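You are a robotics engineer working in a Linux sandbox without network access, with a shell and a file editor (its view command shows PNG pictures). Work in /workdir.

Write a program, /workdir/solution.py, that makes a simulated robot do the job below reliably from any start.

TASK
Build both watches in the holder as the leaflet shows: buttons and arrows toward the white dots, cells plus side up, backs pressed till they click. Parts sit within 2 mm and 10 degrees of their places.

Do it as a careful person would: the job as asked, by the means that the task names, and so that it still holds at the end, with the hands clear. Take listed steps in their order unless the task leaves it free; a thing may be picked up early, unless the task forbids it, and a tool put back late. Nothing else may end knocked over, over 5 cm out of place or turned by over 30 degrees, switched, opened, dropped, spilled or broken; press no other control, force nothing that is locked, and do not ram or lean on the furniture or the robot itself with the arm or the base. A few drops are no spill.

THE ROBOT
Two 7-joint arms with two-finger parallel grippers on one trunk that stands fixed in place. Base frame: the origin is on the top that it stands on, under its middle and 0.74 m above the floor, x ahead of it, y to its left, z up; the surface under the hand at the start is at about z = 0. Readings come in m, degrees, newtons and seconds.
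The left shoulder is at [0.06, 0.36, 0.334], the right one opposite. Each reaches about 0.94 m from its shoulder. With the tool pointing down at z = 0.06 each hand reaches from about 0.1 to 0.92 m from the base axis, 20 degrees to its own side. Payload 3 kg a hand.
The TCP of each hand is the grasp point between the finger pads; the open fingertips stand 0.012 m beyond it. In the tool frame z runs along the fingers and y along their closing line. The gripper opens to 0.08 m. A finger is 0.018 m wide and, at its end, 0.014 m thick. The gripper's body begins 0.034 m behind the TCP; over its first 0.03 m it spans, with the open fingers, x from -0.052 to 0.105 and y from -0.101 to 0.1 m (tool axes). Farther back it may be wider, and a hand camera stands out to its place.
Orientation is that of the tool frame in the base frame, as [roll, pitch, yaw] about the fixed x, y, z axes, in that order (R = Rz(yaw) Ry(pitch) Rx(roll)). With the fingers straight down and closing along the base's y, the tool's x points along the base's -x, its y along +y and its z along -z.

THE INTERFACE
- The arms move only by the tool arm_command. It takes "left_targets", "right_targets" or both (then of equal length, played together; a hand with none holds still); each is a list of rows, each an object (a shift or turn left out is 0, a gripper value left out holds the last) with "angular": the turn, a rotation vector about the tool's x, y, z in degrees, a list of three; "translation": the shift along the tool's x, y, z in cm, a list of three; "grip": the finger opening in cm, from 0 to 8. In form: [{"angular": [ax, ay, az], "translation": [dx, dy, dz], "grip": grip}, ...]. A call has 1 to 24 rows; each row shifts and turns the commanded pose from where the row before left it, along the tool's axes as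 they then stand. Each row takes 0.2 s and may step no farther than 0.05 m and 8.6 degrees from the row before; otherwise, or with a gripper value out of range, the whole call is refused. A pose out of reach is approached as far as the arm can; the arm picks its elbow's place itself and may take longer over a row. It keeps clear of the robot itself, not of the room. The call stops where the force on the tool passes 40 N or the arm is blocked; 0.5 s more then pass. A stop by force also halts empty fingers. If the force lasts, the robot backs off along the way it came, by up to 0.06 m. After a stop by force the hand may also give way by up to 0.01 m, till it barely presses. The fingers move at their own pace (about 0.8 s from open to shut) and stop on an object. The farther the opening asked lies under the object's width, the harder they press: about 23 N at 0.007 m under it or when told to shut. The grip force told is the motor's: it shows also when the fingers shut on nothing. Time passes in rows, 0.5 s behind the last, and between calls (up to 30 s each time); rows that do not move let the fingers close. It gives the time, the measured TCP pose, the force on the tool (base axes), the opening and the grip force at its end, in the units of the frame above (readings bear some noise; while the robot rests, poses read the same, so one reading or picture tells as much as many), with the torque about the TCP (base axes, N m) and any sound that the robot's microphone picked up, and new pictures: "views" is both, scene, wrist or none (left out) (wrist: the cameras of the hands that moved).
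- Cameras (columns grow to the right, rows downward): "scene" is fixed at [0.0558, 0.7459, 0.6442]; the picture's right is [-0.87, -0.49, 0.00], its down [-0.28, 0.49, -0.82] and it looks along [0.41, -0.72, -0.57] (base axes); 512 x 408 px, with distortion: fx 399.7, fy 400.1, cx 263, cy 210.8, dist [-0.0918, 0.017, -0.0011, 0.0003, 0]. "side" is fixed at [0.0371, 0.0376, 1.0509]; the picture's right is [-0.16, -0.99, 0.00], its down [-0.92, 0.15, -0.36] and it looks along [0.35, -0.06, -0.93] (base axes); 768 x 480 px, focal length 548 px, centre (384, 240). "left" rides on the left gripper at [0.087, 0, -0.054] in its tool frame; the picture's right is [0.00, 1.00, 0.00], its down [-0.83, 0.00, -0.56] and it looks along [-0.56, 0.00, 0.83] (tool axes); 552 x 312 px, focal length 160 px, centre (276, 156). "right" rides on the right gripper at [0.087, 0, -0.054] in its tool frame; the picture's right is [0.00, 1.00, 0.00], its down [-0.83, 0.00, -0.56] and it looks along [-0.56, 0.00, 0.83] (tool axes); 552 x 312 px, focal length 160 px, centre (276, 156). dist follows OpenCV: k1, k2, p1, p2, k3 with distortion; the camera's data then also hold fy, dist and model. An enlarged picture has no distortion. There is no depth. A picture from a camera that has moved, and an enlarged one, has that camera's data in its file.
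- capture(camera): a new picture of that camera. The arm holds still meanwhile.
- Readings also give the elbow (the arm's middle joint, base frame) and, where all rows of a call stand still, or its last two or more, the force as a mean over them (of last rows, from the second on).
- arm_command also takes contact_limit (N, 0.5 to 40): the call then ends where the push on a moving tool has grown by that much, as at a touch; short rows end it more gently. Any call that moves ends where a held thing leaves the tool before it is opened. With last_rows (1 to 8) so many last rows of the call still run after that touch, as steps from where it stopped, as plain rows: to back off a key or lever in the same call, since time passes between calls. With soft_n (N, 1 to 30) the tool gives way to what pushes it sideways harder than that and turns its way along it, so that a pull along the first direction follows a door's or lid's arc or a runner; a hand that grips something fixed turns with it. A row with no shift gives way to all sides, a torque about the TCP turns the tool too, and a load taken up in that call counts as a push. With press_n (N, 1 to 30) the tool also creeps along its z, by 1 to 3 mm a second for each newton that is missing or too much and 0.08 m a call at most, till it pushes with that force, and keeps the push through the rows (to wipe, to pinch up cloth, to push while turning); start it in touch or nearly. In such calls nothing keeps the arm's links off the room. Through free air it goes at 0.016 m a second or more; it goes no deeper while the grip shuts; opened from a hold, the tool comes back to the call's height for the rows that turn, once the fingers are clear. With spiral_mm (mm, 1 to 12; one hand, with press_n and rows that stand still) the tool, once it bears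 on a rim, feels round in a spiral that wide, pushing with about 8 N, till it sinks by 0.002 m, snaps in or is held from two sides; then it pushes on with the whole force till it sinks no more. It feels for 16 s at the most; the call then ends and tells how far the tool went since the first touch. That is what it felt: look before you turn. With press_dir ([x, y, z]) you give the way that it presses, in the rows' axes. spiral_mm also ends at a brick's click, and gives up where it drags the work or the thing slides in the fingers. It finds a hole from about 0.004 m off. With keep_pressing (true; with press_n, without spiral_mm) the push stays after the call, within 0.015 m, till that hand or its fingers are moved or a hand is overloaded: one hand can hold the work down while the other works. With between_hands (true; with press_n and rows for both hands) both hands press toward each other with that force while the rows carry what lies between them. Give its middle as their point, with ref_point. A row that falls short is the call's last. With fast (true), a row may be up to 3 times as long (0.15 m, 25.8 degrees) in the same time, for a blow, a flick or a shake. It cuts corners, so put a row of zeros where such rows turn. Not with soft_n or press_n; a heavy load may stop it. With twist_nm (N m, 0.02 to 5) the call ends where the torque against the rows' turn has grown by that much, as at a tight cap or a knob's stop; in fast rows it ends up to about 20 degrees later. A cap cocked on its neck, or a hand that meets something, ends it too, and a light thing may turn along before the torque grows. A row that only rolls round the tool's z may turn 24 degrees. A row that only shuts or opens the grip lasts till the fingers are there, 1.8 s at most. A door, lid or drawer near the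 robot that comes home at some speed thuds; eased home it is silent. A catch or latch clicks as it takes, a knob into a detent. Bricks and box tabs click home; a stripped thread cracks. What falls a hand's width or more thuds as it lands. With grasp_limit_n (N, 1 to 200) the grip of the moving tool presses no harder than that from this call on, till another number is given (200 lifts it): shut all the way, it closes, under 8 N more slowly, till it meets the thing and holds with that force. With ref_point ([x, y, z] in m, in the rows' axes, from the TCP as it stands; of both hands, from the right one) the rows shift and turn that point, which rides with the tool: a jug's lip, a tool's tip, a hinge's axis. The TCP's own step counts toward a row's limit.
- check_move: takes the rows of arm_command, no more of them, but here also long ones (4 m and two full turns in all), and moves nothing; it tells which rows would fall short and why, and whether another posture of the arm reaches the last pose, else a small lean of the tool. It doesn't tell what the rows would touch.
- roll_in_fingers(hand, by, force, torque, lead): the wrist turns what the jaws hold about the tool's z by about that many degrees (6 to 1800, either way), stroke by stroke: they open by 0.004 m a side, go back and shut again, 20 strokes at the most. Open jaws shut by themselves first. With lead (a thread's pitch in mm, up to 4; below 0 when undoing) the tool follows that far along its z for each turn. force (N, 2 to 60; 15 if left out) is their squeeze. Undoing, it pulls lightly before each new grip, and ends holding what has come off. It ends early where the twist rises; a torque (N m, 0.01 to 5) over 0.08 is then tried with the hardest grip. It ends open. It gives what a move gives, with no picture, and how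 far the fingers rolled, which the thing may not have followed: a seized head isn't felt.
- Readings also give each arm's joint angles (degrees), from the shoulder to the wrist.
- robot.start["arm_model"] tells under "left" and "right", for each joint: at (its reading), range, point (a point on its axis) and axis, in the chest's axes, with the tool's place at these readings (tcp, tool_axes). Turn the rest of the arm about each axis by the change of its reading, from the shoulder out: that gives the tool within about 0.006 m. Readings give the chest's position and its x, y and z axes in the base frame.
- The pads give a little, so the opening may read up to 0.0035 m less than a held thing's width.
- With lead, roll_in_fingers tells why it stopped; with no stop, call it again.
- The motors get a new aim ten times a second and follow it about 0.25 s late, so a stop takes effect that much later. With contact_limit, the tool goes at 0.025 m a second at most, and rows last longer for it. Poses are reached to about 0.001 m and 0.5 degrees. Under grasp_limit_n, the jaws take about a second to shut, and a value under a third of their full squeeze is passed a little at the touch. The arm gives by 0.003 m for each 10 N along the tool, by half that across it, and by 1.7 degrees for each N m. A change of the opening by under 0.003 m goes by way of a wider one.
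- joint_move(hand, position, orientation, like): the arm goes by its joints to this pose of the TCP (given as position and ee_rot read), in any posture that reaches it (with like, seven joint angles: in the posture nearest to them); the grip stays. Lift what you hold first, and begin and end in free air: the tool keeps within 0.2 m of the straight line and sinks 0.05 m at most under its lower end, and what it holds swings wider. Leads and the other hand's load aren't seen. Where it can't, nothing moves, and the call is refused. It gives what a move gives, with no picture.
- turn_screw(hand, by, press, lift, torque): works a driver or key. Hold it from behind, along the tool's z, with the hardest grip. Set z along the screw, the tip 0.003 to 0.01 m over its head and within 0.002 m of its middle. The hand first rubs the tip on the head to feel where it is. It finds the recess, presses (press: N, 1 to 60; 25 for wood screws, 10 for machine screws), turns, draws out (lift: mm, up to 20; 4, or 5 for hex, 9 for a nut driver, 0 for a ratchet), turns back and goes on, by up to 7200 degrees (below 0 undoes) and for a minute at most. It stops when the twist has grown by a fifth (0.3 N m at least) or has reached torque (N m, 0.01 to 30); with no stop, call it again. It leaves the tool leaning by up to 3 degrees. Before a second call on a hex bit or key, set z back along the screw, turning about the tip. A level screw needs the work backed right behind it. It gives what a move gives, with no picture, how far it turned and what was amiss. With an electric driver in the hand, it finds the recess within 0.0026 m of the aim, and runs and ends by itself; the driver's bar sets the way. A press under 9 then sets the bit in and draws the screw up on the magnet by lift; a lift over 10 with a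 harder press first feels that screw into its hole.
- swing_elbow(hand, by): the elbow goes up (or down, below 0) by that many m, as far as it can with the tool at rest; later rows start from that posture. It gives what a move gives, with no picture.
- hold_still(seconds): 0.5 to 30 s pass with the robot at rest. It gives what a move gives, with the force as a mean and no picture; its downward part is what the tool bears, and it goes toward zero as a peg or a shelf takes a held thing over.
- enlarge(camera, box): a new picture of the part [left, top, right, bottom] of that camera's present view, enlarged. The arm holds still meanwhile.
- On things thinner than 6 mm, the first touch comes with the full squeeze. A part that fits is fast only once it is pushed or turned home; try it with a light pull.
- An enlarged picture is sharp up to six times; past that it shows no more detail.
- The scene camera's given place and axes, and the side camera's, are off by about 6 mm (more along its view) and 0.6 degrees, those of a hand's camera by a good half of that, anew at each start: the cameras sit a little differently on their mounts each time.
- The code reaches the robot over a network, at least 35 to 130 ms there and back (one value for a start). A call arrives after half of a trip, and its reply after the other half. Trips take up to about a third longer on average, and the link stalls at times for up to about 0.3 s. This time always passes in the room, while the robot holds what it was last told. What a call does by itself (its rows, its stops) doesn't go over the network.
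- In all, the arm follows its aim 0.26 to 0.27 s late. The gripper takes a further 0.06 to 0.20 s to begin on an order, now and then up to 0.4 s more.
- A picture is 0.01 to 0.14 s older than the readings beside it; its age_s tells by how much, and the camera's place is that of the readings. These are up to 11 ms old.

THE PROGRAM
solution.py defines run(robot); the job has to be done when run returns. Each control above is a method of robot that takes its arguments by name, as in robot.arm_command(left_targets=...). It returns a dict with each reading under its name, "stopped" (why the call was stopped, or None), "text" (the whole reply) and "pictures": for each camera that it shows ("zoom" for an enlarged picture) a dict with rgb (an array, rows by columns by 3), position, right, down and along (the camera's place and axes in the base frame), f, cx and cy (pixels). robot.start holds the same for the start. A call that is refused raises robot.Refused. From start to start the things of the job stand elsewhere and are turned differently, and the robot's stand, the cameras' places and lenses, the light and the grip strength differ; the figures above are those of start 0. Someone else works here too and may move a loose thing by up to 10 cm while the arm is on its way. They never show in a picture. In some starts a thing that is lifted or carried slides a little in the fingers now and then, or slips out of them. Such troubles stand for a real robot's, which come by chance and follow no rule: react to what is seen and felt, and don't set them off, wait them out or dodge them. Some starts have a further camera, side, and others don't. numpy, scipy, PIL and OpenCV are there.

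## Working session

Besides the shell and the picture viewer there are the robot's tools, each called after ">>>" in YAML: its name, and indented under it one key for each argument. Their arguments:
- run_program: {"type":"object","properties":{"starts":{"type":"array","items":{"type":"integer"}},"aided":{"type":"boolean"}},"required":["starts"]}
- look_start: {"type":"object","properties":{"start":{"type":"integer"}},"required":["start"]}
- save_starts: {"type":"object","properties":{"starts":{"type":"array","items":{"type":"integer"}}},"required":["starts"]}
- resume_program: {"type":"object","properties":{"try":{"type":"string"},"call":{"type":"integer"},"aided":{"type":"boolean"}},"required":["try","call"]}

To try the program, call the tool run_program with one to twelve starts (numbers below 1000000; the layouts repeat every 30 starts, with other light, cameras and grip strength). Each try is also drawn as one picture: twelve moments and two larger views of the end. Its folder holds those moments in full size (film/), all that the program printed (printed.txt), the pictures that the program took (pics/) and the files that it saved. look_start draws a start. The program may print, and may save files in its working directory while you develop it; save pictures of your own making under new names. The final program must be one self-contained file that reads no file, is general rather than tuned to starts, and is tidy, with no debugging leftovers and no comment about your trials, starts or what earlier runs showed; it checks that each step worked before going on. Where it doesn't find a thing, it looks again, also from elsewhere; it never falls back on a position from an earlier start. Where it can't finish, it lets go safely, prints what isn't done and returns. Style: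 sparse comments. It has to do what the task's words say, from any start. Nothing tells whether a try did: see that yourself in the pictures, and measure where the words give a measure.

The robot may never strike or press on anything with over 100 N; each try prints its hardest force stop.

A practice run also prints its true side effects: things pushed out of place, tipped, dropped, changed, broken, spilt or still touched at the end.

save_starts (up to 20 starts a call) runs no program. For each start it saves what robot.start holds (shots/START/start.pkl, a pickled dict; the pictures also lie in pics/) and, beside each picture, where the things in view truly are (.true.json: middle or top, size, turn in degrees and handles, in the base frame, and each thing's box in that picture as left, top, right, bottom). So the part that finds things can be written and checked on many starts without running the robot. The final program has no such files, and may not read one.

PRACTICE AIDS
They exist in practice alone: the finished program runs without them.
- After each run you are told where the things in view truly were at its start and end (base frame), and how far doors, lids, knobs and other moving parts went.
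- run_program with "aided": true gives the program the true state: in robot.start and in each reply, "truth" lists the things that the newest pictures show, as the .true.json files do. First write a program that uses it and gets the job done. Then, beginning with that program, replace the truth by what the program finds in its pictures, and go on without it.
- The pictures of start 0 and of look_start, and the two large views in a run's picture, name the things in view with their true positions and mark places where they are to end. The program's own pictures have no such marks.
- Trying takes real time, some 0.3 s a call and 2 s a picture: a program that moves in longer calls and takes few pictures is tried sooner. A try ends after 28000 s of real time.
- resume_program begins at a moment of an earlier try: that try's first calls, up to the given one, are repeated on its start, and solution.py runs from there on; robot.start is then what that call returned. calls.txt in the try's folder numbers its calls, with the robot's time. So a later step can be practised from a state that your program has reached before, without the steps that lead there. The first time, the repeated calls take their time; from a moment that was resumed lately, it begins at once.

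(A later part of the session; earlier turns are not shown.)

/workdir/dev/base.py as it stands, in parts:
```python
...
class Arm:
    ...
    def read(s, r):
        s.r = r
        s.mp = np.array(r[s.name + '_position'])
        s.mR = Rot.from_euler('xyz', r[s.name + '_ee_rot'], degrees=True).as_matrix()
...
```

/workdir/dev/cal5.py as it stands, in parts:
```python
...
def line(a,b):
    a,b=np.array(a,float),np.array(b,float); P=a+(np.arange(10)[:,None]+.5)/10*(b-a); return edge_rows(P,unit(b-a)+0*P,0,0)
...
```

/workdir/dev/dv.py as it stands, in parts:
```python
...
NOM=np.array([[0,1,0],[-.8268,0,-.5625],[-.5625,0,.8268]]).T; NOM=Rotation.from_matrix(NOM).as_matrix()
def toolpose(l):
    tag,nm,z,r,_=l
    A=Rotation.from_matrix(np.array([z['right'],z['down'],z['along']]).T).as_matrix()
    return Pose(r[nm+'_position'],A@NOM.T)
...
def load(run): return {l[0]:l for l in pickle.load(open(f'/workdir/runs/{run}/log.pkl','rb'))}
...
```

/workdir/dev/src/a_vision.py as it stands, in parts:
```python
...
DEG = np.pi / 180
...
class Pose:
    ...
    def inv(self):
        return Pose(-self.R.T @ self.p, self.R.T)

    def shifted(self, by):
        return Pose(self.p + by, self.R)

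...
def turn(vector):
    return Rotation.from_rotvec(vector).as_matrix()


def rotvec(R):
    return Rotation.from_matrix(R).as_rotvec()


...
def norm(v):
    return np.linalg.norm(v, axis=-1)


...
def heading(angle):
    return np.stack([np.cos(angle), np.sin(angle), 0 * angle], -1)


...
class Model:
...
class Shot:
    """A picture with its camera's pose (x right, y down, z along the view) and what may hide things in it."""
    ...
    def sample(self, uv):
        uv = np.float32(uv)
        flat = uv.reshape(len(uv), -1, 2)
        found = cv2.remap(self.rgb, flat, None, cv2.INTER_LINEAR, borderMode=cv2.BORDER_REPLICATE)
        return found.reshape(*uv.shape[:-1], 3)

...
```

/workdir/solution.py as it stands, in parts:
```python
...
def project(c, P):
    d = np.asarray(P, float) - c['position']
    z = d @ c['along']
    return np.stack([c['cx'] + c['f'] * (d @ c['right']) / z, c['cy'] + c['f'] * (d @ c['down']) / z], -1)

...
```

View /workdir/view/a.png

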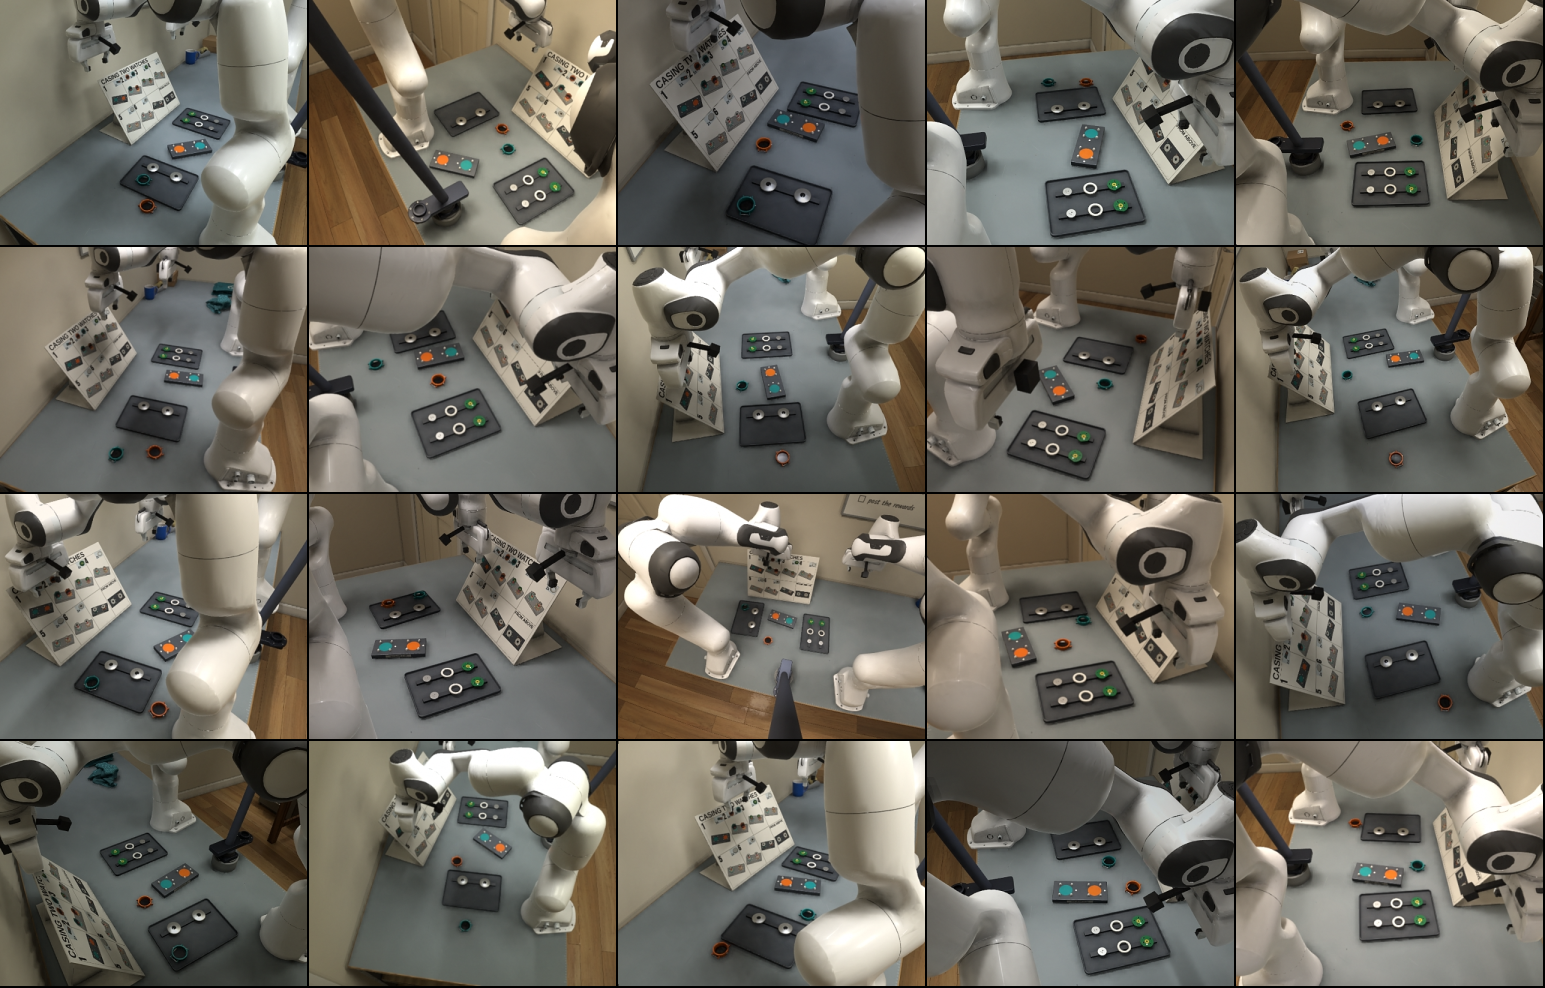

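```bash
cd /workdir && cut -c1-230 runs/007_start3/printed.txt | head -120; head -20 runs/007_start3/calls.txt
```

```text
right go [ 0.42 -0.45  0.3 ] err mm [-1.5 -1.  -0.5] deg [ 0.1 -0.1  0.1] None [0.6, 0.8, 0.2] [-5.2, -29.8, -8.9, 153.0, -5.2, 56.6, -10.1]
left go [0.4  0.15 0.3 ] err mm [0.  0.9 0.2] deg [ 0.  -0.3  0.1] None [-0.1, -0.4, -0.3] [22.4, -24.2, 9.0, 148.4, 4.4, 55.4, 28.2]
left go [ 0.3519 -0.025   0.05  ] err mm [ 0.83 -0.09  1.8 ] deg [0.2 0.  0.1] None [-0.2, -0.5, 0.4] [35.4, 22.9, 14.7, 138.8, -17.1, 19.9, 65.3]
left go [ 0.3519 -0.025   0.05  ] err mm [0.43 0.31 1.  ] deg [-0.  0. -0.] None [0.0, 0.1, -1.2] [35.4, 23.0, 14.7, 138.9, -17.2, 19.5, 65.3]
   rest 7.1 err mm [0.53 0.21 1.  ] deg [-0.  0. -0.] [0.3, 0.1, -0.2]
left go [ 0.3519 -0.025   0.05  ] err mm [0.53 0.21 1.  ] deg [-0.  0. -0.] None [0.2, -0.9, -0.7] [35.4, 23.0, 14.7, 138.9, -17.2, 19.5, 65.3]
   rest 9.3 err mm [0.53 0.21 1.  ] deg [-0.  0. -0.] [0.1, 0.4, 0.1]
left go [ 0.3522 -0.025   0.05  ] err mm [0.23 0.21 1.  ] deg [-0.  0. -0.] None [-0.6, -0.3, -0.9] [35.4, 23.0, 14.7, 138.9, -17.2, 19.5, 65.3]
   rest 11.5 err mm [0.23 0.21 1.  ] deg [-0.  0. -0.] [0.6, -0.6, 0.2]
left go [ 0.3525 -0.025   0.05  ] err mm [-0.17  0.31 -0.2 ] deg [-0.  0. -0.] None [-0.2, 0.4, 0.4] [35.5, 23.2, 14.6, 138.9, -17.3, 19.4, 65.3]
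   rest 13.6 err mm [-0.07  0.11  0.1 ] deg [-0.  0. -0.] [-0.3, -0.2, 0.2]
left go [ 0.3528 -0.025   0.05  ] err mm [ 0.73 -0.09 -0.1 ] deg [-0.  0. -0.] None [-0.4, 0.1, 0.5] [35.5, 23.3, 14.5, 138.7, -17.3, 19.5, 65.2]
   rest 15.8 err mm [ 0.73 -0.19  0.  ] deg [-0.  0. -0.] [-0.9, -0.1, 0.2]
left go [ 0.3531 -0.025   0.05  ] err mm [ 0.43 -0.19 -0.1 ] deg [-0.  0. -0.] None [0.2, 0.2, 0.8] [35.5, 23.3, 14.5, 138.7, -17.3, 19.5, 65.3]
   rest 17.9 err mm [ 0.43 -0.19 -0.1 ] deg [-0.  0. -0.] [0.1, -0.5, 0.4]
left go [ 0.3534 -0.025   0.05  ] err mm [ 0.13 -0.19 -0.1 ] deg [-0.  0. -0.] None [0.6, 0.4, 0.0] [35.5, 23.3, 14.5, 138.7, -17.3, 19.5, 65.3]
   rest 20.1 err mm [ 0.13 -0.19 -0.1 ] deg [-0.  0. -0.] [0.0, -0.5, 0.1]
left go [ 0.3531 -0.025   0.05  ] err mm [ 0.43 -0.19 -0.1 ] deg [-0.  0. -0.] None [-0.1, -0.9, 1.4] [35.5, 23.3, 14.5, 138.7, -17.3, 19.5, 65.3]
   rest 22.2 err mm [ 0.43 -0.19 -0.1 ] deg [-0.  0. -0.] [-0.8, -0.6, -0.2]
left go [ 0.3528 -0.025   0.05  ] err mm [ 0.73 -0.19 -0.1 ] deg [-0.  0. -0.] None [1.2, -1.0, 0.2] [35.5, 23.3, 14.5, 138.7, -17.3, 19.5, 65.3]
   rest 24.4 err mm [ 0.73 -0.09 -0.1 ] deg [-0.  0. -0.] [-0.1, -0.4, 0.4]
left go [ 0.3525 -0.025   0.05  ] err mm [ 1.03 -0.19 -0.1 ] deg [-0.  0. -0.] None [0.3, 1.1, -0.1] [35.5, 23.3, 14.5, 138.7, -17.3, 19.5, 65.3]
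   rest 26.6 err mm [ 1.03 -0.19 -0.1 ] deg [-0.  0. -0.] [0.2, 0.0, -0.3]
left go [ 0.3522 -0.025   0.05  ] err mm [ 0.23 -0.09  0.  ] deg [-0.  0. -0.] None [0.0, 0.5, -0.7] [35.5, 23.2, 14.5, 138.9, -17.3, 19.4, 65.4]
   rest 28.8 err mm [ 0.23 -0.09 -0.1 ] deg [-0.  0. -0.] [0.3, 0.8, 0.1]
left go [ 0.3522 -0.0247  0.05  ] err mm [ 0.23 -0.39 -0.1 ] deg [-0.  0. -0.] None [-0.5, -0.8, 0.1] [35.5, 23.2, 14.5, 138.9, -17.3, 19.4, 65.4]
   rest 30.9 err mm [ 0.23 -0.39 -0.1 ] deg [-0.  0. -0.] [0.2, 0.1, 1.0]
left go [ 0.3522 -0.0244  0.05  ] err mm [ 0.23 -0.69 -0.1 ] deg [-0.  0. -0.] None [0.0, -0.3, 0.7] [35.5, 23.2, 14.5, 138.9, -17.3, 19.4, 65.4]
   rest 33.0 err mm [ 0.23 -0.69 -0.1 ] deg [-0.  0. -0.] [-0.9, 0.4, -0.4]
left go [ 0.3522 -0.0241  0.05  ] err mm [ 0.23 -0.99 -0.1 ] deg [-0.  0. -0.] None [-0.1, 0.6, 0.4] [35.5, 23.2, 14.5, 138.9, -17.3, 19.4, 65.4]
   rest 35.2 err mm [ 0.23 -0.99 -0.1 ] deg [-0.  0. -0.] [0.4, -1.1, -0.4]
left go [ 0.3522 -0.0238  0.05  ] err mm [ 0.53 -0.19 -0.1 ] deg [-0.  0. -0.] None [0.0, 0.3, 0.6] [35.4, 23.1, 14.5, 139.0, -17.3, 19.3, 65.3]
   rest 37.4 err mm [ 0.43 -0.19 -0.1 ] deg [-0.  0. -0.] [-0.4, -0.3, 0.7]
left go [ 0.3522 -0.0238  0.0497] err mm [ 0.43 -0.19  0.2 ] deg [-0.  0. -0.] None [0.0, -0.1, 0.2] [35.4, 23.1, 14.5, 139.0, -17.3, 19.3, 65.3]
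   rest 39.5 err mm [ 0.43 -0.19  0.2 ] deg [-0.  0. -0.] [0.0, 0.4, -0.2]
left go [ 0.3522 -0.0238  0.0494] err mm [ 0.43 -0.19  0.5 ] deg [-0.  0. -0.] None [0.2, 0.8, -1.0] [35.4, 23.1, 14.5, 139.0, -17.3, 19.3, 65.3]
   rest 41.7 err mm [ 0.43 -0.19  0.5 ] deg [-0.  0. -0.] [1.2, -0.5, 0.0]
left go [ 0.3522 -0.0238  0.0491] err mm [ 0.43 -0.19  0.8 ] deg [-0.  0. -0.] None [-0.2, 0.0, 1.1] [35.4, 23.1, 14.5, 139.0, -17.3, 19.3, 65.3]
   rest 43.8 err mm [ 0.43 -0.19  0.8 ] deg [-0.  0. -0.] [-0.3, -0.6, 0.3]
left go [ 0.3522 -0.0238  0.0488] err mm [ 0.43 -0.09  0.2 ] deg [-0.  0. -0.] None [0.6, -1.4, 0.0] [35.5, 23.3, 14.4, 139.0, -17.4, 19.2, 65.3]
   rest 46.0 err mm [ 0.43 -0.09  0.3 ] deg [-0.  0. -0.] [-1.1, 0.3, 0.0]
left go [ 0.3522 -0.0238  0.0538] err mm [0.43 0.11 0.2 ] deg [-0.  0. -0.] None [0.0, 0.2, 0.5] [35.2, 22.5, 14.9, 139.2, -16.9, 19.8, 65.0]
   rest 48.1 err mm [0.33 0.11 0.  ] deg [-0.  0. -0.] [-0.1, -0.7, -1.3]
left go [ 0.3522 -0.0238  0.0488] err mm [ 0.43 -0.39  0.5 ] deg [-0.  0. -0.] None [0.1, 0.2, 0.0] [35.5, 23.3, 14.5, 138.9, -17.3, 19.3, 65.3]
   rest 50.3 err mm [ 0.33 -0.29  0.5 ] deg [-0.  0. -0.] [-0.4, 0.5, 0.0]
left go [ 0.3562 -0.0238  0.0488] err mm [ 0.53 -0.19  0.4 ] deg [-0.  0. -0.] None [-0.8, 0.8, -0.6] [35.2, 23.5, 14.4, 138.5, -17.2, 19.5, 64.8]
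   rest 52.4 err mm [ 0.53 -0.19  0.5 ] deg [-0.  0. -0.] [0.6, 0.8, 0.0]
left go [ 0.3522 -0.0238  0.0488] err mm [ 0.33 -0.49  0.6 ] deg [-0.  0. -0.] None [-0.3, 0.5, -1.1] [35.6, 23.2, 14.4, 139.0, -17.4, 19.2, 65.3]
   rest 54.6 err mm [ 0.33 -0.39  0.4 ] deg [-0.  0. -0.] [-0.3, -0.6, -0.3]
left go [ 0.3522 -0.0278  0.0488] err mm [-0.17  0.01  0.4 ] deg [-0.  0. -0.] None [0.5, -0.2, 0.2] [35.9, 23.5, 14.4, 138.5, -17.3, 19.5, 65.6]
   rest 56.8 err mm [0.03 0.01 0.5 ] deg [-0.  0. -0.] [-0.2, 0.7, 0.3]
left go [ 0.3522 -0.0238  0.0488] err mm [-0.27 -0.19  0.5 ] deg [-0.  -0.   0.1] None [-0.7, -0.2, 0.0] [35.6, 23.2, 14.4, 139.1, -17.3, 19.2, 65.3]
   rest 58.9 err mm [ 0.03 -0.49  0.3 ] deg [-0.  0. -0.] [-0.1, -0.6, 0.0]
left go [ 0.3522 -0.0238  0.0638] err mm [-0.47 -0.09 -0.2 ] deg [-0.  0. -0.] None [-0.6, 0.0, 0.3] [34.6, 20.9, 15.8, 139.6, -15.8, 20.9, 64.2]
   rest 61.1 err mm [-0.17 -0.19 -0.3 ] deg [-0.  0. -0.] [0.1, 0.9, 0.4]
left go [ 0.3522 -0.0238  0.0488] err mm [ 0.43 -0.29 -0.3 ] deg [-0.  -0.   0.1] None [-0.3, 0.4, -0.1] [35.7, 23.4, 14.3, 138.9, -17.3, 19.2, 65.3]
   rest 63.3 err mm [ 0.33 -0.19 -0.1 ] deg [-0.  0. -0.] [0.5, 0.4, 1.4]
left go [0.25 0.05 0.12] err mm [ 0.1 -0.5  0.2] deg [-0.2 -0.2  0.1] None [-0.3, -0.1, 0.4] [33.7, -4.6, 26.1, 162.9, 5.4, 21.0, 54.8]
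left go [0.25 0.05 0.12] err mm [ 0.2 -0.9  0.1] deg [-0.  0. -0.] None [0.2, 0.1, 0.3] [33.7, -4.4, 26.1, 162.7, 5.3, 21.4, 54.8]
   rest 67.0 err mm [ 0.2 -0.9  0.1] deg [-0.  0. -0.] [-0.7, 0.5, -0.6]
left go [0.25 0.05 0.12] err mm [ 0.2 -0.9  0. ] deg [-0.  0. -0.] None [0.9, 0.3, 0.4] [33.7, -4.4, 26.1, 162.7, 5.3, 21.4, 54.8]
   rest 69.9 err mm [ 0.2 -0.9  0. ] deg [-0.  0. -0.] [0.2, -0.3, -0.1]
left go [ 0.3519 -0.025   0.036 ] err mm [-0.97 -0.89 -0.4 ] deg [ 0.2  0.2 -0. ] None [0.4, 0.4, 0.3] [34.8, 25.8, 14.8, 138.0, -20.6, 18.4, 67.9]
left go [ 0.3519 -0.025   0.0355] err mm [ 0.13 -0.99  0.2 ] deg [-0. -0.  0.] None [0.9, 1.0, 0.5] [35.0, 25.8, 14.6, 138.0, -20.7, 18.0, 68.0]
   rest 74.2 err mm [ 0.13 -0.99  0.2 ] deg [-0. -0.  0.] [-0.2, -0.7, 0.4]
TOUCH 0.0355 0.0357 [0.22, -0.19, 0.06]
left go [ 0.3519 -0.025   0.035 ] err mm [ 0.13 -0.99  0.7 ] deg [-0. -0.  0.] None [-0.1, -0.4, 0.3] [35.0, 25.8, 14.6, 138.0, -20.7, 18.0, 68.0]
   rest 76.7 err mm [ 0.13 -0.99  0.7 ] deg [-0. -0.  0.] [0.4, 0.3, -0.4]
TOUCH 0.034999999999999996 0.0357 [0.13, 0.11, -0.23]
left go [ 0.3519 -0.025   0.0345] err mm [ 0.13 -0.89  0.2 ] deg [-0. -0.  0.] None [1.5, -0.1, -0.2] [35.1, 26.0, 14.5, 137.9, -20.8, 17.9, 68.1]
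   rest 79.2 err mm [ 0.13 -0.89  0.2 ] deg [-0. -0.  0.] [-0.5, -0.1, 0.4]
TOUCH 0.034499999999999996 0.0347 [-0.12, -0.25, -0.02]
left go [ 0.3519 -0.025   0.034 ] err mm [ 0.13 -0.89  0.7 ] deg [-0. -0.  0.] None [0.3, 0.1, 0.0] [35.1, 26.0, 14.5, 137.9, -20.8, 17.9, 68.1]
   rest 81.7 err mm [ 0.13 -0.89  0.7 ] deg [-0. -0.  0.] [0.3, 0.3, -0.1]
TOUCH 0.033999999999999996 0.0347 [0.19, 0.11, 0.03]
left go [ 0.3519 -0.025   0.0335] err mm [ 0.23 -0.89  0.  ] deg [-0. -0.  0.] None [-0.4, 0.1, -0.5] [35.2, 26.1, 14.4, 137.9, -20.9, 17.8, 68.2]
   rest 84.2 err mm [ 0.23 -0.89  0.  ] deg [-0. -0.  0.] [0.4, -0.2, 0.0]
TOUCH 0.033499999999999995 0.0335 [-0.24, -0.28, 0.14]
left go [ 0.3519 -0.025   0.033 ] err mm [ 0.23 -0.89  0.5 ] deg [-0. -0.  0.] None [0.0, 0.1, 0.1] [35.2, 26.1, 14.4, 137.9, -20.9, 17.8, 68.2]
   rest 86.7 err mm [ 0.23 -0.89  0.5 ] deg [-0. -0.  0.] [-0.5, 0.3, -0.3]
TOUCH 0.032999999999999995 0.0335 [0.14, -0.01, 0.17]
left go [ 0.3519 -0.025   0.0325] err mm [ 0.23 -0.89  1.  ] deg [-0. -0.  0.] None [0.4, 1.0, 0.2] [35.2, 26.1, 14.4, 137.9, -20.9, 17.8, 68.2]
   rest 89.2 err mm [ 0.23 -0.89  1.  ] deg [-0. -0.  0.] [-0.2, 0.4, -0.2]
TOUCH 0.032499999999999994 0.0335 [-0.19, 0.11, 0.14]
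left go [ 0.3519 -0.025   0.032 ] err mm [ 0.13 -1.09  0.5 ] deg [-0. -0.  0.] None [-0.7, 0.7, -0.4] [35.3, 26.3, 14.2, 137.8, -21.0, 17.7, 68.2]
   rest 92.0 err mm [ 0.13 -1.09  0.6 ] deg [-0. -0.  0.] [0.4, -0.3, 0.0]
TOUCH 0.031999999999999994 0.0326 [0.1, 0.17, -0.22]
left go [ 0.3519 -0.025   0.0315] err mm [ 0.03  0.01 -0.2 ] deg [-0. -0.  0.] None [0.1, 0.9, -0.5] [35.2, 26.4, 14.1, 137.9, -21.1, 17.6, 68.2]
   rest 94.7 err mm [ 0.43 -0.29  0.5 ] deg [-0. -0.  0.] [0.2, 0.1, -0.6]
TOUCH 0.03149999999999999 0.032 [0.12, -0.01, -0.17]
left go [ 0.3519 -0.025   0.031 ] err mm [ 0.43 -0.29  1.  ] deg [-0. -0.  0.] None [0.2, 0.0, 0.5] [35.2, 26.3, 14.2, 137.8, -21.1, 17.6, 68.2]
   rest 97.3 err mm [ 0.43 -0.29  1.  ] deg [-0. -0.  0.] [0.1, -0.5, 0.8]
TOUCH 0.030999999999999993 0.032 [-0.12, -0.05, 0.07]
left go [ 0.3519 -0.025   0.0305] err mm [ 0.33 -0.39  0.5 ] deg [-0. -0.  0.] None [-0.3, 0.4, -0.5] [35.3, 26.5, 14.1, 137.8, -21.2, 17.5, 68.3]
   rest 100.0 err mm [ 0.33 -0.39  0.6 ] deg [-0. -0.  0.] [0.0, 0.5, -1.5]
TOUCH 0.030499999999999992 0.0311 [0.1, 0.06, 0.37]
left go [ 0.3519 -0.025   0.03  ] err mm [ 0.33 -0.39  1.1 ] deg [-0. -0.  0.] None [0.7, 0.8, 0.9] [35.3, 26.5, 14.1, 137.8, -21.2, 17.5, 68.3]
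   rest 102.7 err mm [ 0.33 -0.39  1.1 ] deg [-0. -0.  0.] [0.6, -0.7, 0.3]
TOUCH 0.029999999999999992 0.0311 [0.08, -0.06, -0.07]
left go [ 0.3519 -0.025   0.0295] err mm [ 0.43 -0.49  0.9 ] deg [-0.  -0.   0.1] None [0.5, -0.1, 0.6] [35.4, 26.6, 14.0, 137.8, -21.2, 17.4, 68.3]
   rest 105.3 err mm [ 0.43 -0.49  0.9 ] deg [-0. -0.  0.] [-1.0, 0.4, 0.9]
TOUCH 0.02949999999999999 0.0304 [-0.13, 0.37, 0.94]
left go [ 0.3519 -0.025   0.029 ] err mm [ 0.43 -0.49  1.4 ] deg [-0. -0.  0.] None [-0.7, 0.6, 2.9] [35.4, 26.6, 14.0, 137.8, -21.2, 17.4, 68.3]
   rest 108.0 err mm [ 0.43 -0.49  1.4 ] deg [-0. -0.  0.] [0.7, 0.2, 4.1]
TOUCH 0.02899999999999999 0.0304 [-0.5, 0.63, 2.9]
left go [ 0.3519 -0.025   0.0285] err mm [ 0.43 -0.49  1.9 ] deg [-0. -0.  0.] None [-0.4, -0.1, 2.1] [35.4, 26.6, 14.0, 137.8, -21.2, 17.4, 68.3]
   rest 110.7 err mm [ 0.43 -0.49  1.9 ] deg [-0. -0.  0.] [-0.3, 1.0, 3.1]
TOUCH 0.02849999999999999 0.0304 [-0.67, 0.84, 3.12]
left go [ 0.3519 -0.025   0.028 ] err mm [ 0.43 -0.49  2.4 ] deg [-0. -0.  0.] None [-1.5, 1.5, 5.9] [35.4, 26.6, 14.0, 137.8, -21.2, 17.4, 68.3]
   rest 113.3 err mm [ 0.43 -0.49  2.4 ] deg [-0. -0.  0.] [-0.7, 1.8, 4.8]
TOUCH 0.02799999999999999 0.0304 [-1.45, 1.66, 5.62]
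left go [ 0.3519 -0.025   0.06  ] err mm [ 0.73  0.41 -0.1 ] deg [-0. -0.  0.] None [0.1, 0.6, -0.1] [32.9, 21.8, 17.1, 139.2, -18.1, 20.8, 65.8]
1 1.6 s arm_command
2 3.0 s arm_command
3 5.1 s arm_command
4 6.0 s arm_command
5 7.1 s hold_still
6 7.2 s enlarge
7 8.2 s arm_command
8 9.3 s hold_still
9 9.4 s enlarge
10 10.3 s arm_command
11 11.5 s hold_still
12 11.6 s enlarge
13 12.5 s arm_command
14 13.6 s hold_still
15 13.8 s enlarge
16 14.7 s arm_command
17 15.8 s hold_still
18 15.9 s enlarge
19 16.8 s arm_command
20 17.9 s hold_still
```

```bash
cd /workdir && cat > dev/t1.py <<'E'
exec(open('/workdir/dev/dv.py').read())
for s in (0,1,2,7,13,22):
    S=pickle.load(open(f'shots/{s}/start.pkl','rb'))
    print(s,[ (n,np.array(S['arm_model'][n]['joints'][0]['point']) if 'joints' in S['arm_model'][n] else S['arm_model'][n].keys()) for n in ('left','right')],S['chest position'])
    for n in ('left','right'):
        p=S['pictures'][n]; T=Pose(S[n+'_position'],Rotation.from_euler('xyz',S[n+'_ee_rot'],degrees=True).as_matrix())
        C=T.inv()@Pose(p['position'],np.array([p['right'],p['down'],p['along']]).T); print('   ',C.p*1000,rotvec(NOM.T@C.R)/DEG,p['f'],p['cx'],p['cy'],T.p,S[n+'_ee_rot'],S[n+'_joint angles'])
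print(S['arm_model']['left'])
L=load('007_start3')
for k in list(L)[:30:2]:
    l=L[k]; T=toolpose(l); print(k,T.inv()(l[2]['position'])*1000,l[2]['position'],l[2]['right'])
E
python dev/t1.py
```

```text
0 [('left', dict_keys(['at', 'range', 'point', 'axis', 'slides', 'tcp', 'tool_axes'])), ('right', dict_keys(['at', 'range', 'point', 'axis', 'slides', 'tcp', 'tool_axes']))] [0.0, 0.0001, 0.3341]
    [ 86.8  -0.5 -54.1] [-0.05  0.06  0.04] 160.5 276.0 156.0 [0.65 0.15 0.35] [-180.0, 0.0, 180.0] [14.1, 13.4, 6.4, 98.3, -1.6, 68.3, 20.9]
    [ 86.6   0.  -53.3] [-0.04  0.05  0.04] 160.5 276.0 156.0 [ 0.58 -0.37  0.35] [180.0, 0.0, 180.0] [-1.5, -5.2, -0.1, 122.6, 0.0, 62.6, -1.6]
1 [('left', dict_keys(['at', 'range', 'point', 'axis', 'slides', 'tcp', 'tool_axes'])), ('right', dict_keys(['at', 'range', 'point', 'axis', 'slides', 'tcp', 'tool_axes']))] [-0.0001, 0.0, 0.334]
    [ 86.4   0.2 -54.4] [ 0.06  0.07 -0.05] 160.5 276.0 156.0 [0.53 0.3  0.3 ] [180.0, 0.0, 180.0] [4.8, -10.2, 2.5, 135.9, 0.5, 54.3, 6.9]
    [ 86.6  -0.1 -53.3] [ 0.05  0.06 -0.02] 160.5 276.0 156.0 [ 0.53 -0.11  0.3 ] [-180.0, 0.0, 180.0] [23.4, 0.0, 4.5, 123.7, 0.0, 56.3, 27.9]
2 [('left', dict_keys(['at', 'range', 'point', 'axis', 'slides', 'tcp', 'tool_axes'])), ('right', dict_keys(['at', 'range', 'point', 'axis', 'slides', 'tcp', 'tool_axes']))] [0.0002, 0.0001, 0.334]
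    [ 86.1  -0.4 -54. ] [-0.01  0.02 -0.05] 160.5 276.0 156.0 [ 0.6  -0.02  0.28] [-180.0, 0.0, 180.0] [30.7, 21.8, 5.2, 96.1, -2.2, 62.3, 36.6]
    [ 86.6  -0.1 -53.3] [-0.01  0.02 -0.04] 160.5 276.0 156.0 [ 0.42 -0.4   0.33] [180.0, 0.0, -180.0] [-6.8, -32.4, 0.8, 151.1, 0.5, 61.4, -6.4]
7 [('left', dict_keys(['at', 'range', 'point', 'axis', 'slides', 'tcp', 'tool_axes'])), ('right', dict_keys(['at', 'range', 'point', 'axis', 'slides', 'tcp', 'tool_axes']))] [0.0002, -0.0002, 0.334]
    [ 86.5   0.6 -54. ] [-0.06  0.02 -0.01] 160.5 276.0 156.0 [0.57 0.33 0.32] [180.0, 0.0, 180.0] [1.0, -4.8, 1.9, 126.2, 0.2, 58.5, 2.8]
    [ 86.3   0.3 -53.1] [-0.05  0.01 -0.03] 160.5 276.0 156.0 [ 0.63 -0.25  0.32] [-180.0, 0.0, 180.0] [5.5, 5.5, 5.5, 113.1, -0.6, 61.5, 11.2]
13 [('left', dict_keys(['at', 'range', 'point', 'axis', 'slides', 'tcp', 'tool_axes'])), ('right', dict_keys(['at', 'range', 'point', 'axis', 'slides', 'tcp', 'tool_axes']))] [0.0001, -0.0, 0.334]
    [ 86.2   0.2 -54. ] [-0.01  0.04 -0.09] 160.5 276.0 156.0 [0.58 0.04 0.29] [-180.0, 0.0, 180.0] [27.7, 13.0, 4.0, 108.4, -1.1, 58.7, 32.2]
    [ 86.5  -0.2 -52.9] [ 0.    0.03 -0.08] 160.5 276.0 156.0 [ 0.42 -0.34  0.26] [-180.0, 0.0, -180.0] [0.5, -26.4, 2.4, 157.5, 1.4, 48.9, 1.7]
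22 [('left', dict_keys(['at', 'range', 'point', 'axis', 'slides', 'tcp', 'tool_axes'])), ('right', dict_keys(['at', 'range', 'point', 'axis', 'slides', 'tcp', 'tool_axes']))] [0.0001, -0.0001, 0.3339]
    [ 86.5  -0.3 -53.8] [ 0.05  0.11 -0.03] 160.5 276.0 156.0 [0.57 0.08 0.3 ] [-180.0, 0.0, -180.0] [23.0, 7.8, 5.5, 113.4, -0.9, 58.8, 28.9]
    [ 86.6   0.  -52.9] [ 0.05  0.12 -0.01] 160.5 276.0 156.0 [ 0.45 -0.34  0.32] [-180.0, 0.0, -180.0] [1.1, -27.3, 2.4, 147.9, 1.3, 59.4, 2.5]
{'at': [22.96, 7.84, 5.53, 113.44, -0.88, 58.75, 28.92], 'range': [[-164.0, 164.0], [-99.0, 99.0], [-164.0, 164.0], [6.0, 174.0], [-164.0, 164.0], [-33.0, 179.0], [-209.0, 119.0]], 'point': [[0.06, 0.36, 0.0], [0.06, 0.36, 0.0], [0.0997, 0.3432, 0.3131], [0.1715, 0.3041, 0.3019], [0.497, 0.1259, 0.1732], [0.497, 0.1259, 0.1732], [0.5741, 0.0834, 0.0662]], 'axis': [[0.0, 0.0, -1.0], [0.3901, 0.9208, 0.0], [-0.1256, 0.0532, -0.9906], [0.4761, 0.8793, -0.0131], [-0.7485, 0.4131, 0.5187], [0.4832, 0.8755, 0.0], [0.0, 0.0, 1.0]], 'slides': [False, False, False, False, False, False, False], 'tcp': [0.5741, 0.0834, -0.0338], 'tool_axes': [[-1.0, -0.0005, 0.0], [-0.0005, 1.0, 0.0], [0.0, 0.0, -1.0]]}
s00 [ 86.95   0.19 -54.02] [ 0.27 -0.02  0.11] [-0.  1.  0.]
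s02 [ 86.95   0.21 -53.92] [ 0.27 -0.02  0.1 ] [-0.  1.  0.]
s04 [ 87.15   0.47 -54.11] [ 0.27 -0.02  0.1 ] [-0.  1.  0.]
s06 [ 87.15   0.47 -54.21] [ 0.27 -0.02  0.1 ] [-0.  1.  0.]
s08 [ 87.15   0.37 -54.21] [ 0.27 -0.02  0.1 ] [-0.  1.  0.]
s10 [ 87.16   0.68 -54.  ] [ 0.27 -0.02  0.1 ] [-0.  1.  0.]
s12 [ 87.16   0.68 -54.  ] [ 0.27 -0.02  0.1 ] [-0.  1.  0.]
s14 [ 86.75   0.36 -53.82] [ 0.27 -0.02  0.1 ] [-0.  1.  0.]
s16 [ 86.75   0.36 -53.82] [ 0.27 -0.02  0.1 ] [-0.  1.  0.]
s18 [ 87.05   0.17 -53.72] [ 0.27 -0.02  0.1 ] [-0.  1.  0.]
s20 [ 87.04   0.47 -53.84] [ 0.27 -0.02  0.1 ] [-0.  1.  0.]
s22 [ 87.07   0.27 -53.89] [ 0.27 -0.02  0.1 ] [-0.  1.  0.]
s24 [ 86.86   0.4  -54.01] [ 0.27 -0.02  0.1 ] [-0.  1.  0.]
s26 [ 86.95   0.29 -53.62] [ 0.27 -0.02  0.1 ] [-0.  1.  0.]
f80-1 [ 86.87   0.52 -53.79] [0.16 0.05 0.17] [-0.  1.  0.]
```

```bash
cd /workdir && cat > dev/src/b_hands.py <<'E'


# ---------------------------------------------------------------- hands

TIP = 12 * MM  # fingertips beyond the TCP
OPEN = 0.08
CAMERA = Pose((0.0866, 0, -0.0535), turn((0, -34.23 * DEG, 0)) @ turn(UP * 90 * DEG))


class Trouble(Exception):
    """A step did not work out."""


def down(p, yaw, lean=0.0):
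    """The tool pointing down; at yaw 0 its camera is on the robot's side and looks ahead."""
    return Pose(p, turn(UP * yaw) @ turn((0, lean + np.pi, 0)))


def finger_solid(width):
    def solid(P):
        x, y, z = np.moveaxis(P / MM, -1, 0)
        y = abs(y) - width / MM / 2
        return (abs(x) < 10) & (z < 12.5) & (y > np.where(z > -7, -0.7, 7)) & (y < 16 - 0.45 * np.minimum(z + 4, 0))
    return solid


def pad_seams(width):
    """Where the dark pads meet the bright fingers."""
    front, top = width / MM / 2 + 9.87, width / MM / 2 + 8.48
    return Model([line(a, b) for s in (-1, 1)
                  for a, b in (((8.7, s * front, -4.8), (8.7, s * front, 8.8)), ((7, s * top, -5.8), (-7, s * top, -5.8)))],
                 lambda P: np.zeros(P.shape[:-1], bool))


class Hand:
    def __init__(self, robot, name):
        self.robot, self.name, self.side = robot, name, 1 if name == 'left' else -1
        self.shoulder = np.array(robot.start['arm_model'][name]['point'][0]) * [1, 1, 0]
        self.lens = robot.start['pictures'][name]
        self.mount, self.load = CAMERA, None
        self.read(robot.start)
        self.aim = self.pose

    def read(self, reply):
        turned = Rotation.from_euler('xyz', reply[f'{self.name}_ee_rot'], degrees=True)
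        self.pose = Pose(reply[f'{self.name}_position'], turned.as_matrix())
        self.width, self.joints = reply[f'{self.name}_width'], np.array(reply[f'{self.name}_joint angles'])
        self.force = np.array(reply.get(f'{self.name}_mean force', reply[f'{self.name}_force']))
        self.reply = reply

    def rows(self, poses, step, swing=8 * DEG):
        rows, at = [], self.aim
        for pose in poses:
            shift, angle = pose.p - at.p, rotvec(at.R.T @ pose.R)
            n = int(max(norm(shift) / step, norm(angle) / swing)) + 1
            rows += [{'translation': (shift @ at.R @ turn(angle * i / n) * 100 / n).tolist(),
                      'angular': (angle / n / DEG).tolist()} for i in range(n)]
            at = pose
        return rows

    def command(self, rows, **options):
        self.read(self.robot.arm_command(**{f'{self.name}_targets': rows}, **options))
        return not self.reply['stopped']

    def move(self, *poses, step=0.04, rest=0, grip=None, **options):
        """Goes through the poses; tells whether it got to the last."""
        rows = self.rows(poses, step) + [{'translation': [0, 0, 0]}] * rest
        if grip is not None:
            rows[0] = {**rows[0], 'grip': grip * 100}
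        done = all(self.command(rows[i:i + 24], **options) for i in range(0, len(rows), 24))
        done = done and norm(self.pose.p - poses[-1].p) < 5 * MM and norm(rotvec(self.pose.R.T @ poses[-1].R)) < 3 * DEG
        self.aim = poses[-1] if done else self.pose
        return done

    def grip(self, width, **options):
        self.command([{'grip': width * 100}, {'grip': width * 100}], **options)

    def rest(self, seconds=0.5):
        self.read(self.robot.hold_still(seconds=seconds))

    def snap(self, points):
        """An enlarged picture that shows these points."""
        wide = Shot(self.lens, self.pose @ self.mount)
        uv = wide.project(points)
        half = wide.size * np.clip((np.ptp(uv, axis=0) / wide.size).max(), 1 / 6, 1) / 2
        middle = np.clip((uv.max(0) + uv.min(0)) / 2, half, wide.size - half)
        box = np.rint(np.r_[middle - half, middle + half]).astype(int).tolist()
        picture = self.robot.enlarge(camera=self.name, box=box)['pictures']['zoom']
        axes = Rotation.from_matrix(np.c_[picture['right'], picture['down'], picture['along']]).as_matrix()
        self.pose = Pose(self.pose.p, axes @ CAMERA.R.T)
        return Shot(picture, self.pose @ self.mount, [(finger_solid(self.width), self.pose)])

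    def look(self, model, pose, margin=4 * MM):
        rim = (model.radius + margin) * heading(np.arange(16) * np.pi / 8)
        return self.snap(pose(np.r_[rim, rim + UP * model.height]))

    def calibrate(self):
        """Finds how the camera sits on the hand from the open fingers in its picture."""
        seams = pad_seams(self.width)
        shot = self.snap(self.pose(np.r_[seams.points * 1.2, seams.points]))
        shot.screens, shot.rgb = [], 60 * np.log(shot.rgb + 10)
        g = np.arange(-10, 10.1, 0.8) * MM
        shifts = np.stack(np.meshgrid(g, g, g), -1).reshape(-1, 1, 3)
        outward = np.sign(seams.points) * [0, 0.8 * MM, 0]
        inner, outer = (shot.sample(shot.project(self.pose(seams.points + k * outward + shifts))).mean(-1) for k in (-1, 1))
        guess = self.pose @ Pose(shifts[np.minimum(outer - inner, 40).mean(1).argmax(), 0])
        seen, share = fit([shot], seams, guess, [2 * MM] * 3 + [0.4 * DEG] * 3, (1.0, 0.6, 0.4, 0.4))
        if share > 0.7:
            self.mount = seen.inv() @ shot.camera
        return share > 0.7
E
cat > dev/build.py <<'E'
"""python dev/build.py [final | exp/NAME.py]"""
import sys,glob
arg=sys.argv[1] if len(sys.argv)>1 else ''
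src=''.join(open(f).read() for f in sorted(glob.glob('/workdir/dev/src/*.py')))
if arg!='final':
    if arg: src+='\n\n'+open('/workdir/dev/'+arg).read()
    src+='\n\n'+open('/workdir/dev/shim.py').read()
open('/workdir/solution.py','w').write(src)
compile(src,'solution.py','exec')
print('built',len(src.splitlines()),'lines')
E
cat > dev/shim.py <<'E'
# ---- debug shim
import pickle as _pk, sys as _sys, time as _time
np.set_printoptions(precision=2, suppress=True, linewidth=200)
LOG = []
TRUTH = {}
def show(p): return f'{p.p*1000} yaw {p.yaw/DEG:.1f} tilt {p.R[:2,2]/DEG}'
_snap = Hand.snap
def _logged_snap(self, points):
    shot = _snap(self, points)
    f = _sys._getframe(1); names = []
    while f and len(names) < 4: names.append(f.f_code.co_name); f = f.f_back
    shot.index = len(LOG)
    LOG.append(dict(hand=self.name, jpg=cv2.imencode('.png', np.uint8(shot.rgb)[..., ::-1])[1], f=shot.f, centre=shot.centre, tool=(self.pose.p, self.pose.R),
                    mount=(self.mount.p, self.mount.R), width=self.width, by=names, t=self.reply.get('t'), truth=self.robot.last.get('truth'), fits=[]))
    return shot
Hand.snap = _logged_snap
_fit = fit
def fit(shots, model, pose, slack, *a, **k):
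    out, share = _fit(shots, model, pose, slack, *a, **k)
    name = [n for n, v in globals().items() if v is model and n.isupper()]
    for s in shots:
        if hasattr(s, 'index'): LOG[s.index]['fits'].append((name[0] if name else None, (pose.p, pose.R), (out.p, out.R), share))
    return out, share
class _Spy:
    def __init__(self, robot): self._r = robot; self.last = {}; self.n = 0
    def __getattr__(self, k):
        a = getattr(self._r, k)
        if not callable(a) or k == 'Refused': return a
        def call(**kw):
            r = a(**kw); self.last = r; self.n += 1
            extra = {q: v for q, v in r.items() if 'sound' in q and v}
            if r.get('stopped') or extra: print('      [call', self.n, k, 't', r.get('t'), 'stopped:', r.get('stopped'), extra, ']')
            return r
        return call
_run = run
def run(robot):
    t0 = _time.time(); spy = _Spy(robot)
    try: _run(spy)
    finally:
        _pk.dump(LOG, open('log.pkl', 'wb'))
        print('real', round(_time.time() - t0), 's, cpu', round(_time.process_time()), 's, calls', spy.n, 'pictures', len(LOG))
E
mkdir -p dev/exp && cat > dev/exp/e1.py <<'E'
def run(robot):
    hands = [Hand(robot, n) for n in ('left', 'right')]
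    for h in hands:
        h.move(down([*h.pose.p[:2], 0.33], 0), down([0.355, 0.566 * h.side, 0.33], 0), grip=OPEN, rest=3)
        print(h.name, h.calibrate(), h.mount.p * 1000, rotvec(CAMERA.R.T @ h.mount.R) / DEG, h.width)
    rng = np.random.default_rng(0)
    for h in hands:
        h.move(down([0.36, 0.1 * h.side, 0.33], 0))
        for k in range(8):
            T = down([rng.uniform(.25, .38), h.side * rng.uniform(-.15, .05), 0.07], rng.uniform(-60, 60) * DEG)
            h.move(T.shifted(UP * .045), rest=2)
            h.move(T, step=0.012 if k % 2 else 0.03, rest=2)
            errs = [(h.pose.p - T.p) * 1000]
            for i in range(4):
                h.aim = h.pose
                if k < 4: h.move(T.shifted(UP * .004), T, rest=2)
                else: h.move(T, rest=2)
                errs.append((h.pose.p - T.p) * 1000)
            h.rest(1); errs.append((h.pose.p - T.p) * 1000)
            print(h.name, k, *errs, rotvec(h.pose.R @ T.R.T) / DEG)
        h.move(down([0.36, 0.1 * h.side, 0.33], 0), down([0.355, 0.566 * h.side, 0.33], 0))
E
python dev/build.py exp/e1.py
```

```text
built 472 lines
```

>>> run_program:
  starts: [3]
  aided: true

```text
start 3: the program ran to its end; ended at 206 s after 120 calls; force stops 0; side effects: none; picture: runs/008_start3/film.png
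truly, at the start (base frame, m): twin case holder middle [0.368, 0.017, 0.013], turned -111.0 degrees; teal watch shell middle [0.278, 0.396, 0.007], turned 62.0 degrees; green display board middle [0.406, -0.15, 0.014], turned -65.0 degrees; white spacer ring middle [0.34, -0.151, 0.015], turned -90.0 degrees; coin cell middle [0.278, -0.151, 0.015], turned -90.0 degrees; orange watch shell middle [0.425, 0.369, 0.007], turned 82.0 degrees; green display board middle [0.406, -0.218, 0.014], turned -110.0 degrees; white spacer ring middle [0.34, -0.219, 0.015], turned -90.0 degrees; coin cell middle [0.278, -0.219, 0.015], turned -50.0 degrees; steel back cover middle [0.388, 0.209, 0.015], turned -90.0 degrees; steel back cover middle [0.292, 0.209, 0.015], turned -90.0 degrees; watch leaflet middle [0.624, 0.05, 0.133], turned -82.0 degrees; movement tray middle [0.34, -0.185, 0.006], turned -90.0 degrees; case tray middle [0.34, 0.245, 0.006], turned -90.0 degrees
truly, at the end (base frame, m): twin case holder middle [0.368, 0.017, 0.013], turned -111.0 degrees; teal watch shell middle [0.278, 0.396, 0.007], turned 62.0 degrees; green display board middle [0.406, -0.15, 0.014], turned -65.0 degrees; white spacer ring middle [0.34, -0.151, 0.015], turned -90.0 degrees; coin cell middle [0.278, -0.151, 0.015], turned -90.0 degrees; orange watch shell middle [0.425, 0.369, 0.007], turned 82.0 degrees; green display board middle [0.406, -0.218, 0.014], turned -110.0 degrees; white spacer ring middle [0.34, -0.219, 0.015], turned -90.0 degrees; coin cell middle [0.278, -0.219, 0.015], turned -50.0 degrees; steel back cover middle [0.388, 0.209, 0.015], turned -90.0 degrees; steel back cover middle [0.292, 0.209, 0.015], turned -90.0 degrees
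left True [ 84.9   -0.05 -57.14] [ 0.01 -0.12 -0.24] 0.0799
right True [ 84.15  -0.36 -50.6 ] [ 0.   -0.09 -0.24] 0.0798
left 0 [-0.21 -0.76 -0.2 ] [-0.01  0.54  0.4 ] [-0.41 -0.06 -0.6 ] [0.49 0.34 0.3 ] [-0.51 -0.06  0.2 ] [-0.51  0.04  0.2 ] [-0.34  0.49  0.08]
left 1 [-0.45 -0.55  0.4 ] [-0.25 -0.35 -0.6 ] [0.35 0.45 0.2 ] [0.05 0.35 0.  ] [-0.15 -0.15  0.  ] [-0.15 -0.15  0.  ] [-0.27 -0.16 -0.23]
left 2 [ 0.24 -0.4  -0.5 ] [ 0.24 -0.2   0.  ] [-0.26 -0.3   0.8 ] [-0.26  0.6  -0.1 ] [ 0.64 -0.2  -0.3 ] [ 0.74 -0.2  -0.3 ] [ 0.    0.   -0.03]
left 3 [ 0.14 -0.37  0.4 ] [ 0.34 -0.17  0.1 ] [-0.36  0.03  0.3 ] [ 0.84  0.73 -0.1 ] [-0.36 -0.47 -0.3 ] [-0.46 -0.47 -0.4 ] [ 0.07  0.27 -0.43]
left 4 [-2.06 -0.52 -0.6 ] [0.74 0.38 0.6 ] [ 0.34 -0.02 -0.7 ] [0.34 0.28 0.3 ] [-0.66 -0.02  0.4 ] [-0.66 -0.02  0.4 ] [-0.17 -0.32  0.04]
left 5 [-0.84 -0.64  0.  ] [-0.04 -0.04  0.1 ] [-0.04 -0.24  0.1 ] [0.36 0.46 0.2 ] [ 0.26 -0.24  0.4 ] [ 0.36 -0.34  0.5 ] [-0.08 -0.21 -0.08]
left 6 [-0.16 -0.44  0.5 ] [-0.06 -0.24 -0.4 ] [0.04 0.56 0.4 ] [-0.06  0.46 -0.1 ] [ 0.24 -0.14  0.2 ] [ 0.24 -0.14  0.2 ] [ 0.   0.  -0.1]
left 7 [-0.06  0.18 -0.3 ] [-0.06  0.18 -0.3 ] [ 0.74 -0.82  0.7 ] [-0.16  0.28 -0.4 ] [-0.06  0.38 -0.4 ] [-0.06  0.38 -0.4 ] [-0.35  0.1   0.04]
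right 0 [-0.9  -0.46  0.4 ] [ 0.7  -0.36 -0.1 ] [-0.7   0.24 -0.5 ] [0.8  0.24 0.4 ] [-0.5   0.14 -0.9 ] [-0.6   0.24 -0.8 ] [-0.    0.    0.23]
right 1 [-1.11 -0.99 -0.5 ] [0.49 0.71 0.4 ] [ 0.29  0.71 -0.3 ] [ 0.09 -0.19  0.2 ] [-0.11  0.31 -0.1 ] [-0.11  0.31 -0.1 ] [ 0.13 -0.06  0.24]
right 2 [ 0.1  -0.22 -0.3 ] [0.2  0.08 0.4 ] [-0.1  -0.12 -0.4 ] [-0.9  -0.52  0.3 ] [0.4  0.28 0.2 ] [0.4  0.28 0.2 ] [-0.22  0.21 -0.21]
right 3 [ 0.11  0.77 -0.3 ] [ 0.11 -0.23  0.3 ] [ 0.11 -0.43 -0.6 ] [ 0.51 -0.03  0.8 ] [ 0.31 -0.13 -0.1 ] [ 0.31 -0.03 -0.1 ] [-0.04 -0.09 -0.03]
right 4 [-0.06  0.2  -0.4 ] [-0.06  0.1   0.5 ] [-0.16 -0.1  -0.4 ] [ 0.64 -0.1   0.5 ] [ 0.04  0.1  -0.3 ] [ 0.04  0.1  -0.3 ] [-0.   -0.    0.01]
right 5 [-0.61  0.21  0.1 ] [-0.31  0.31  0.1 ] [-0.31  0.31  0.  ] [ 0.79 -0.59  0.1 ] [-0.01  0.51  0.  ] [-0.01  0.51  0.1 ] [ 0.17  0.15 -0.02]
right 6 [ 0.14  0.68 -1.2 ] [-0.16 -0.62  0.8 ] [ 0.04  0.58 -0.3 ] [ 0.04 -0.72  0.7 ] [ 0.24  0.58 -0.2 ] [ 0.24  0.58 -0.2 ] [0.14 0.17 0.01]
right 7 [ 0.06  0.73 -0.2 ] [-0.14 -0.27  0.7 ] [-0.14 -0.07 -0.2 ] [ 0.16  0.03 -0.1 ] [ 0.16  0.03 -0.1 ] [ 0.16 -0.07 -0.1 ] [ 0.1   0.03 -0.18]
real 166 s, cpu 2 s, calls 120 pictures 2
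```

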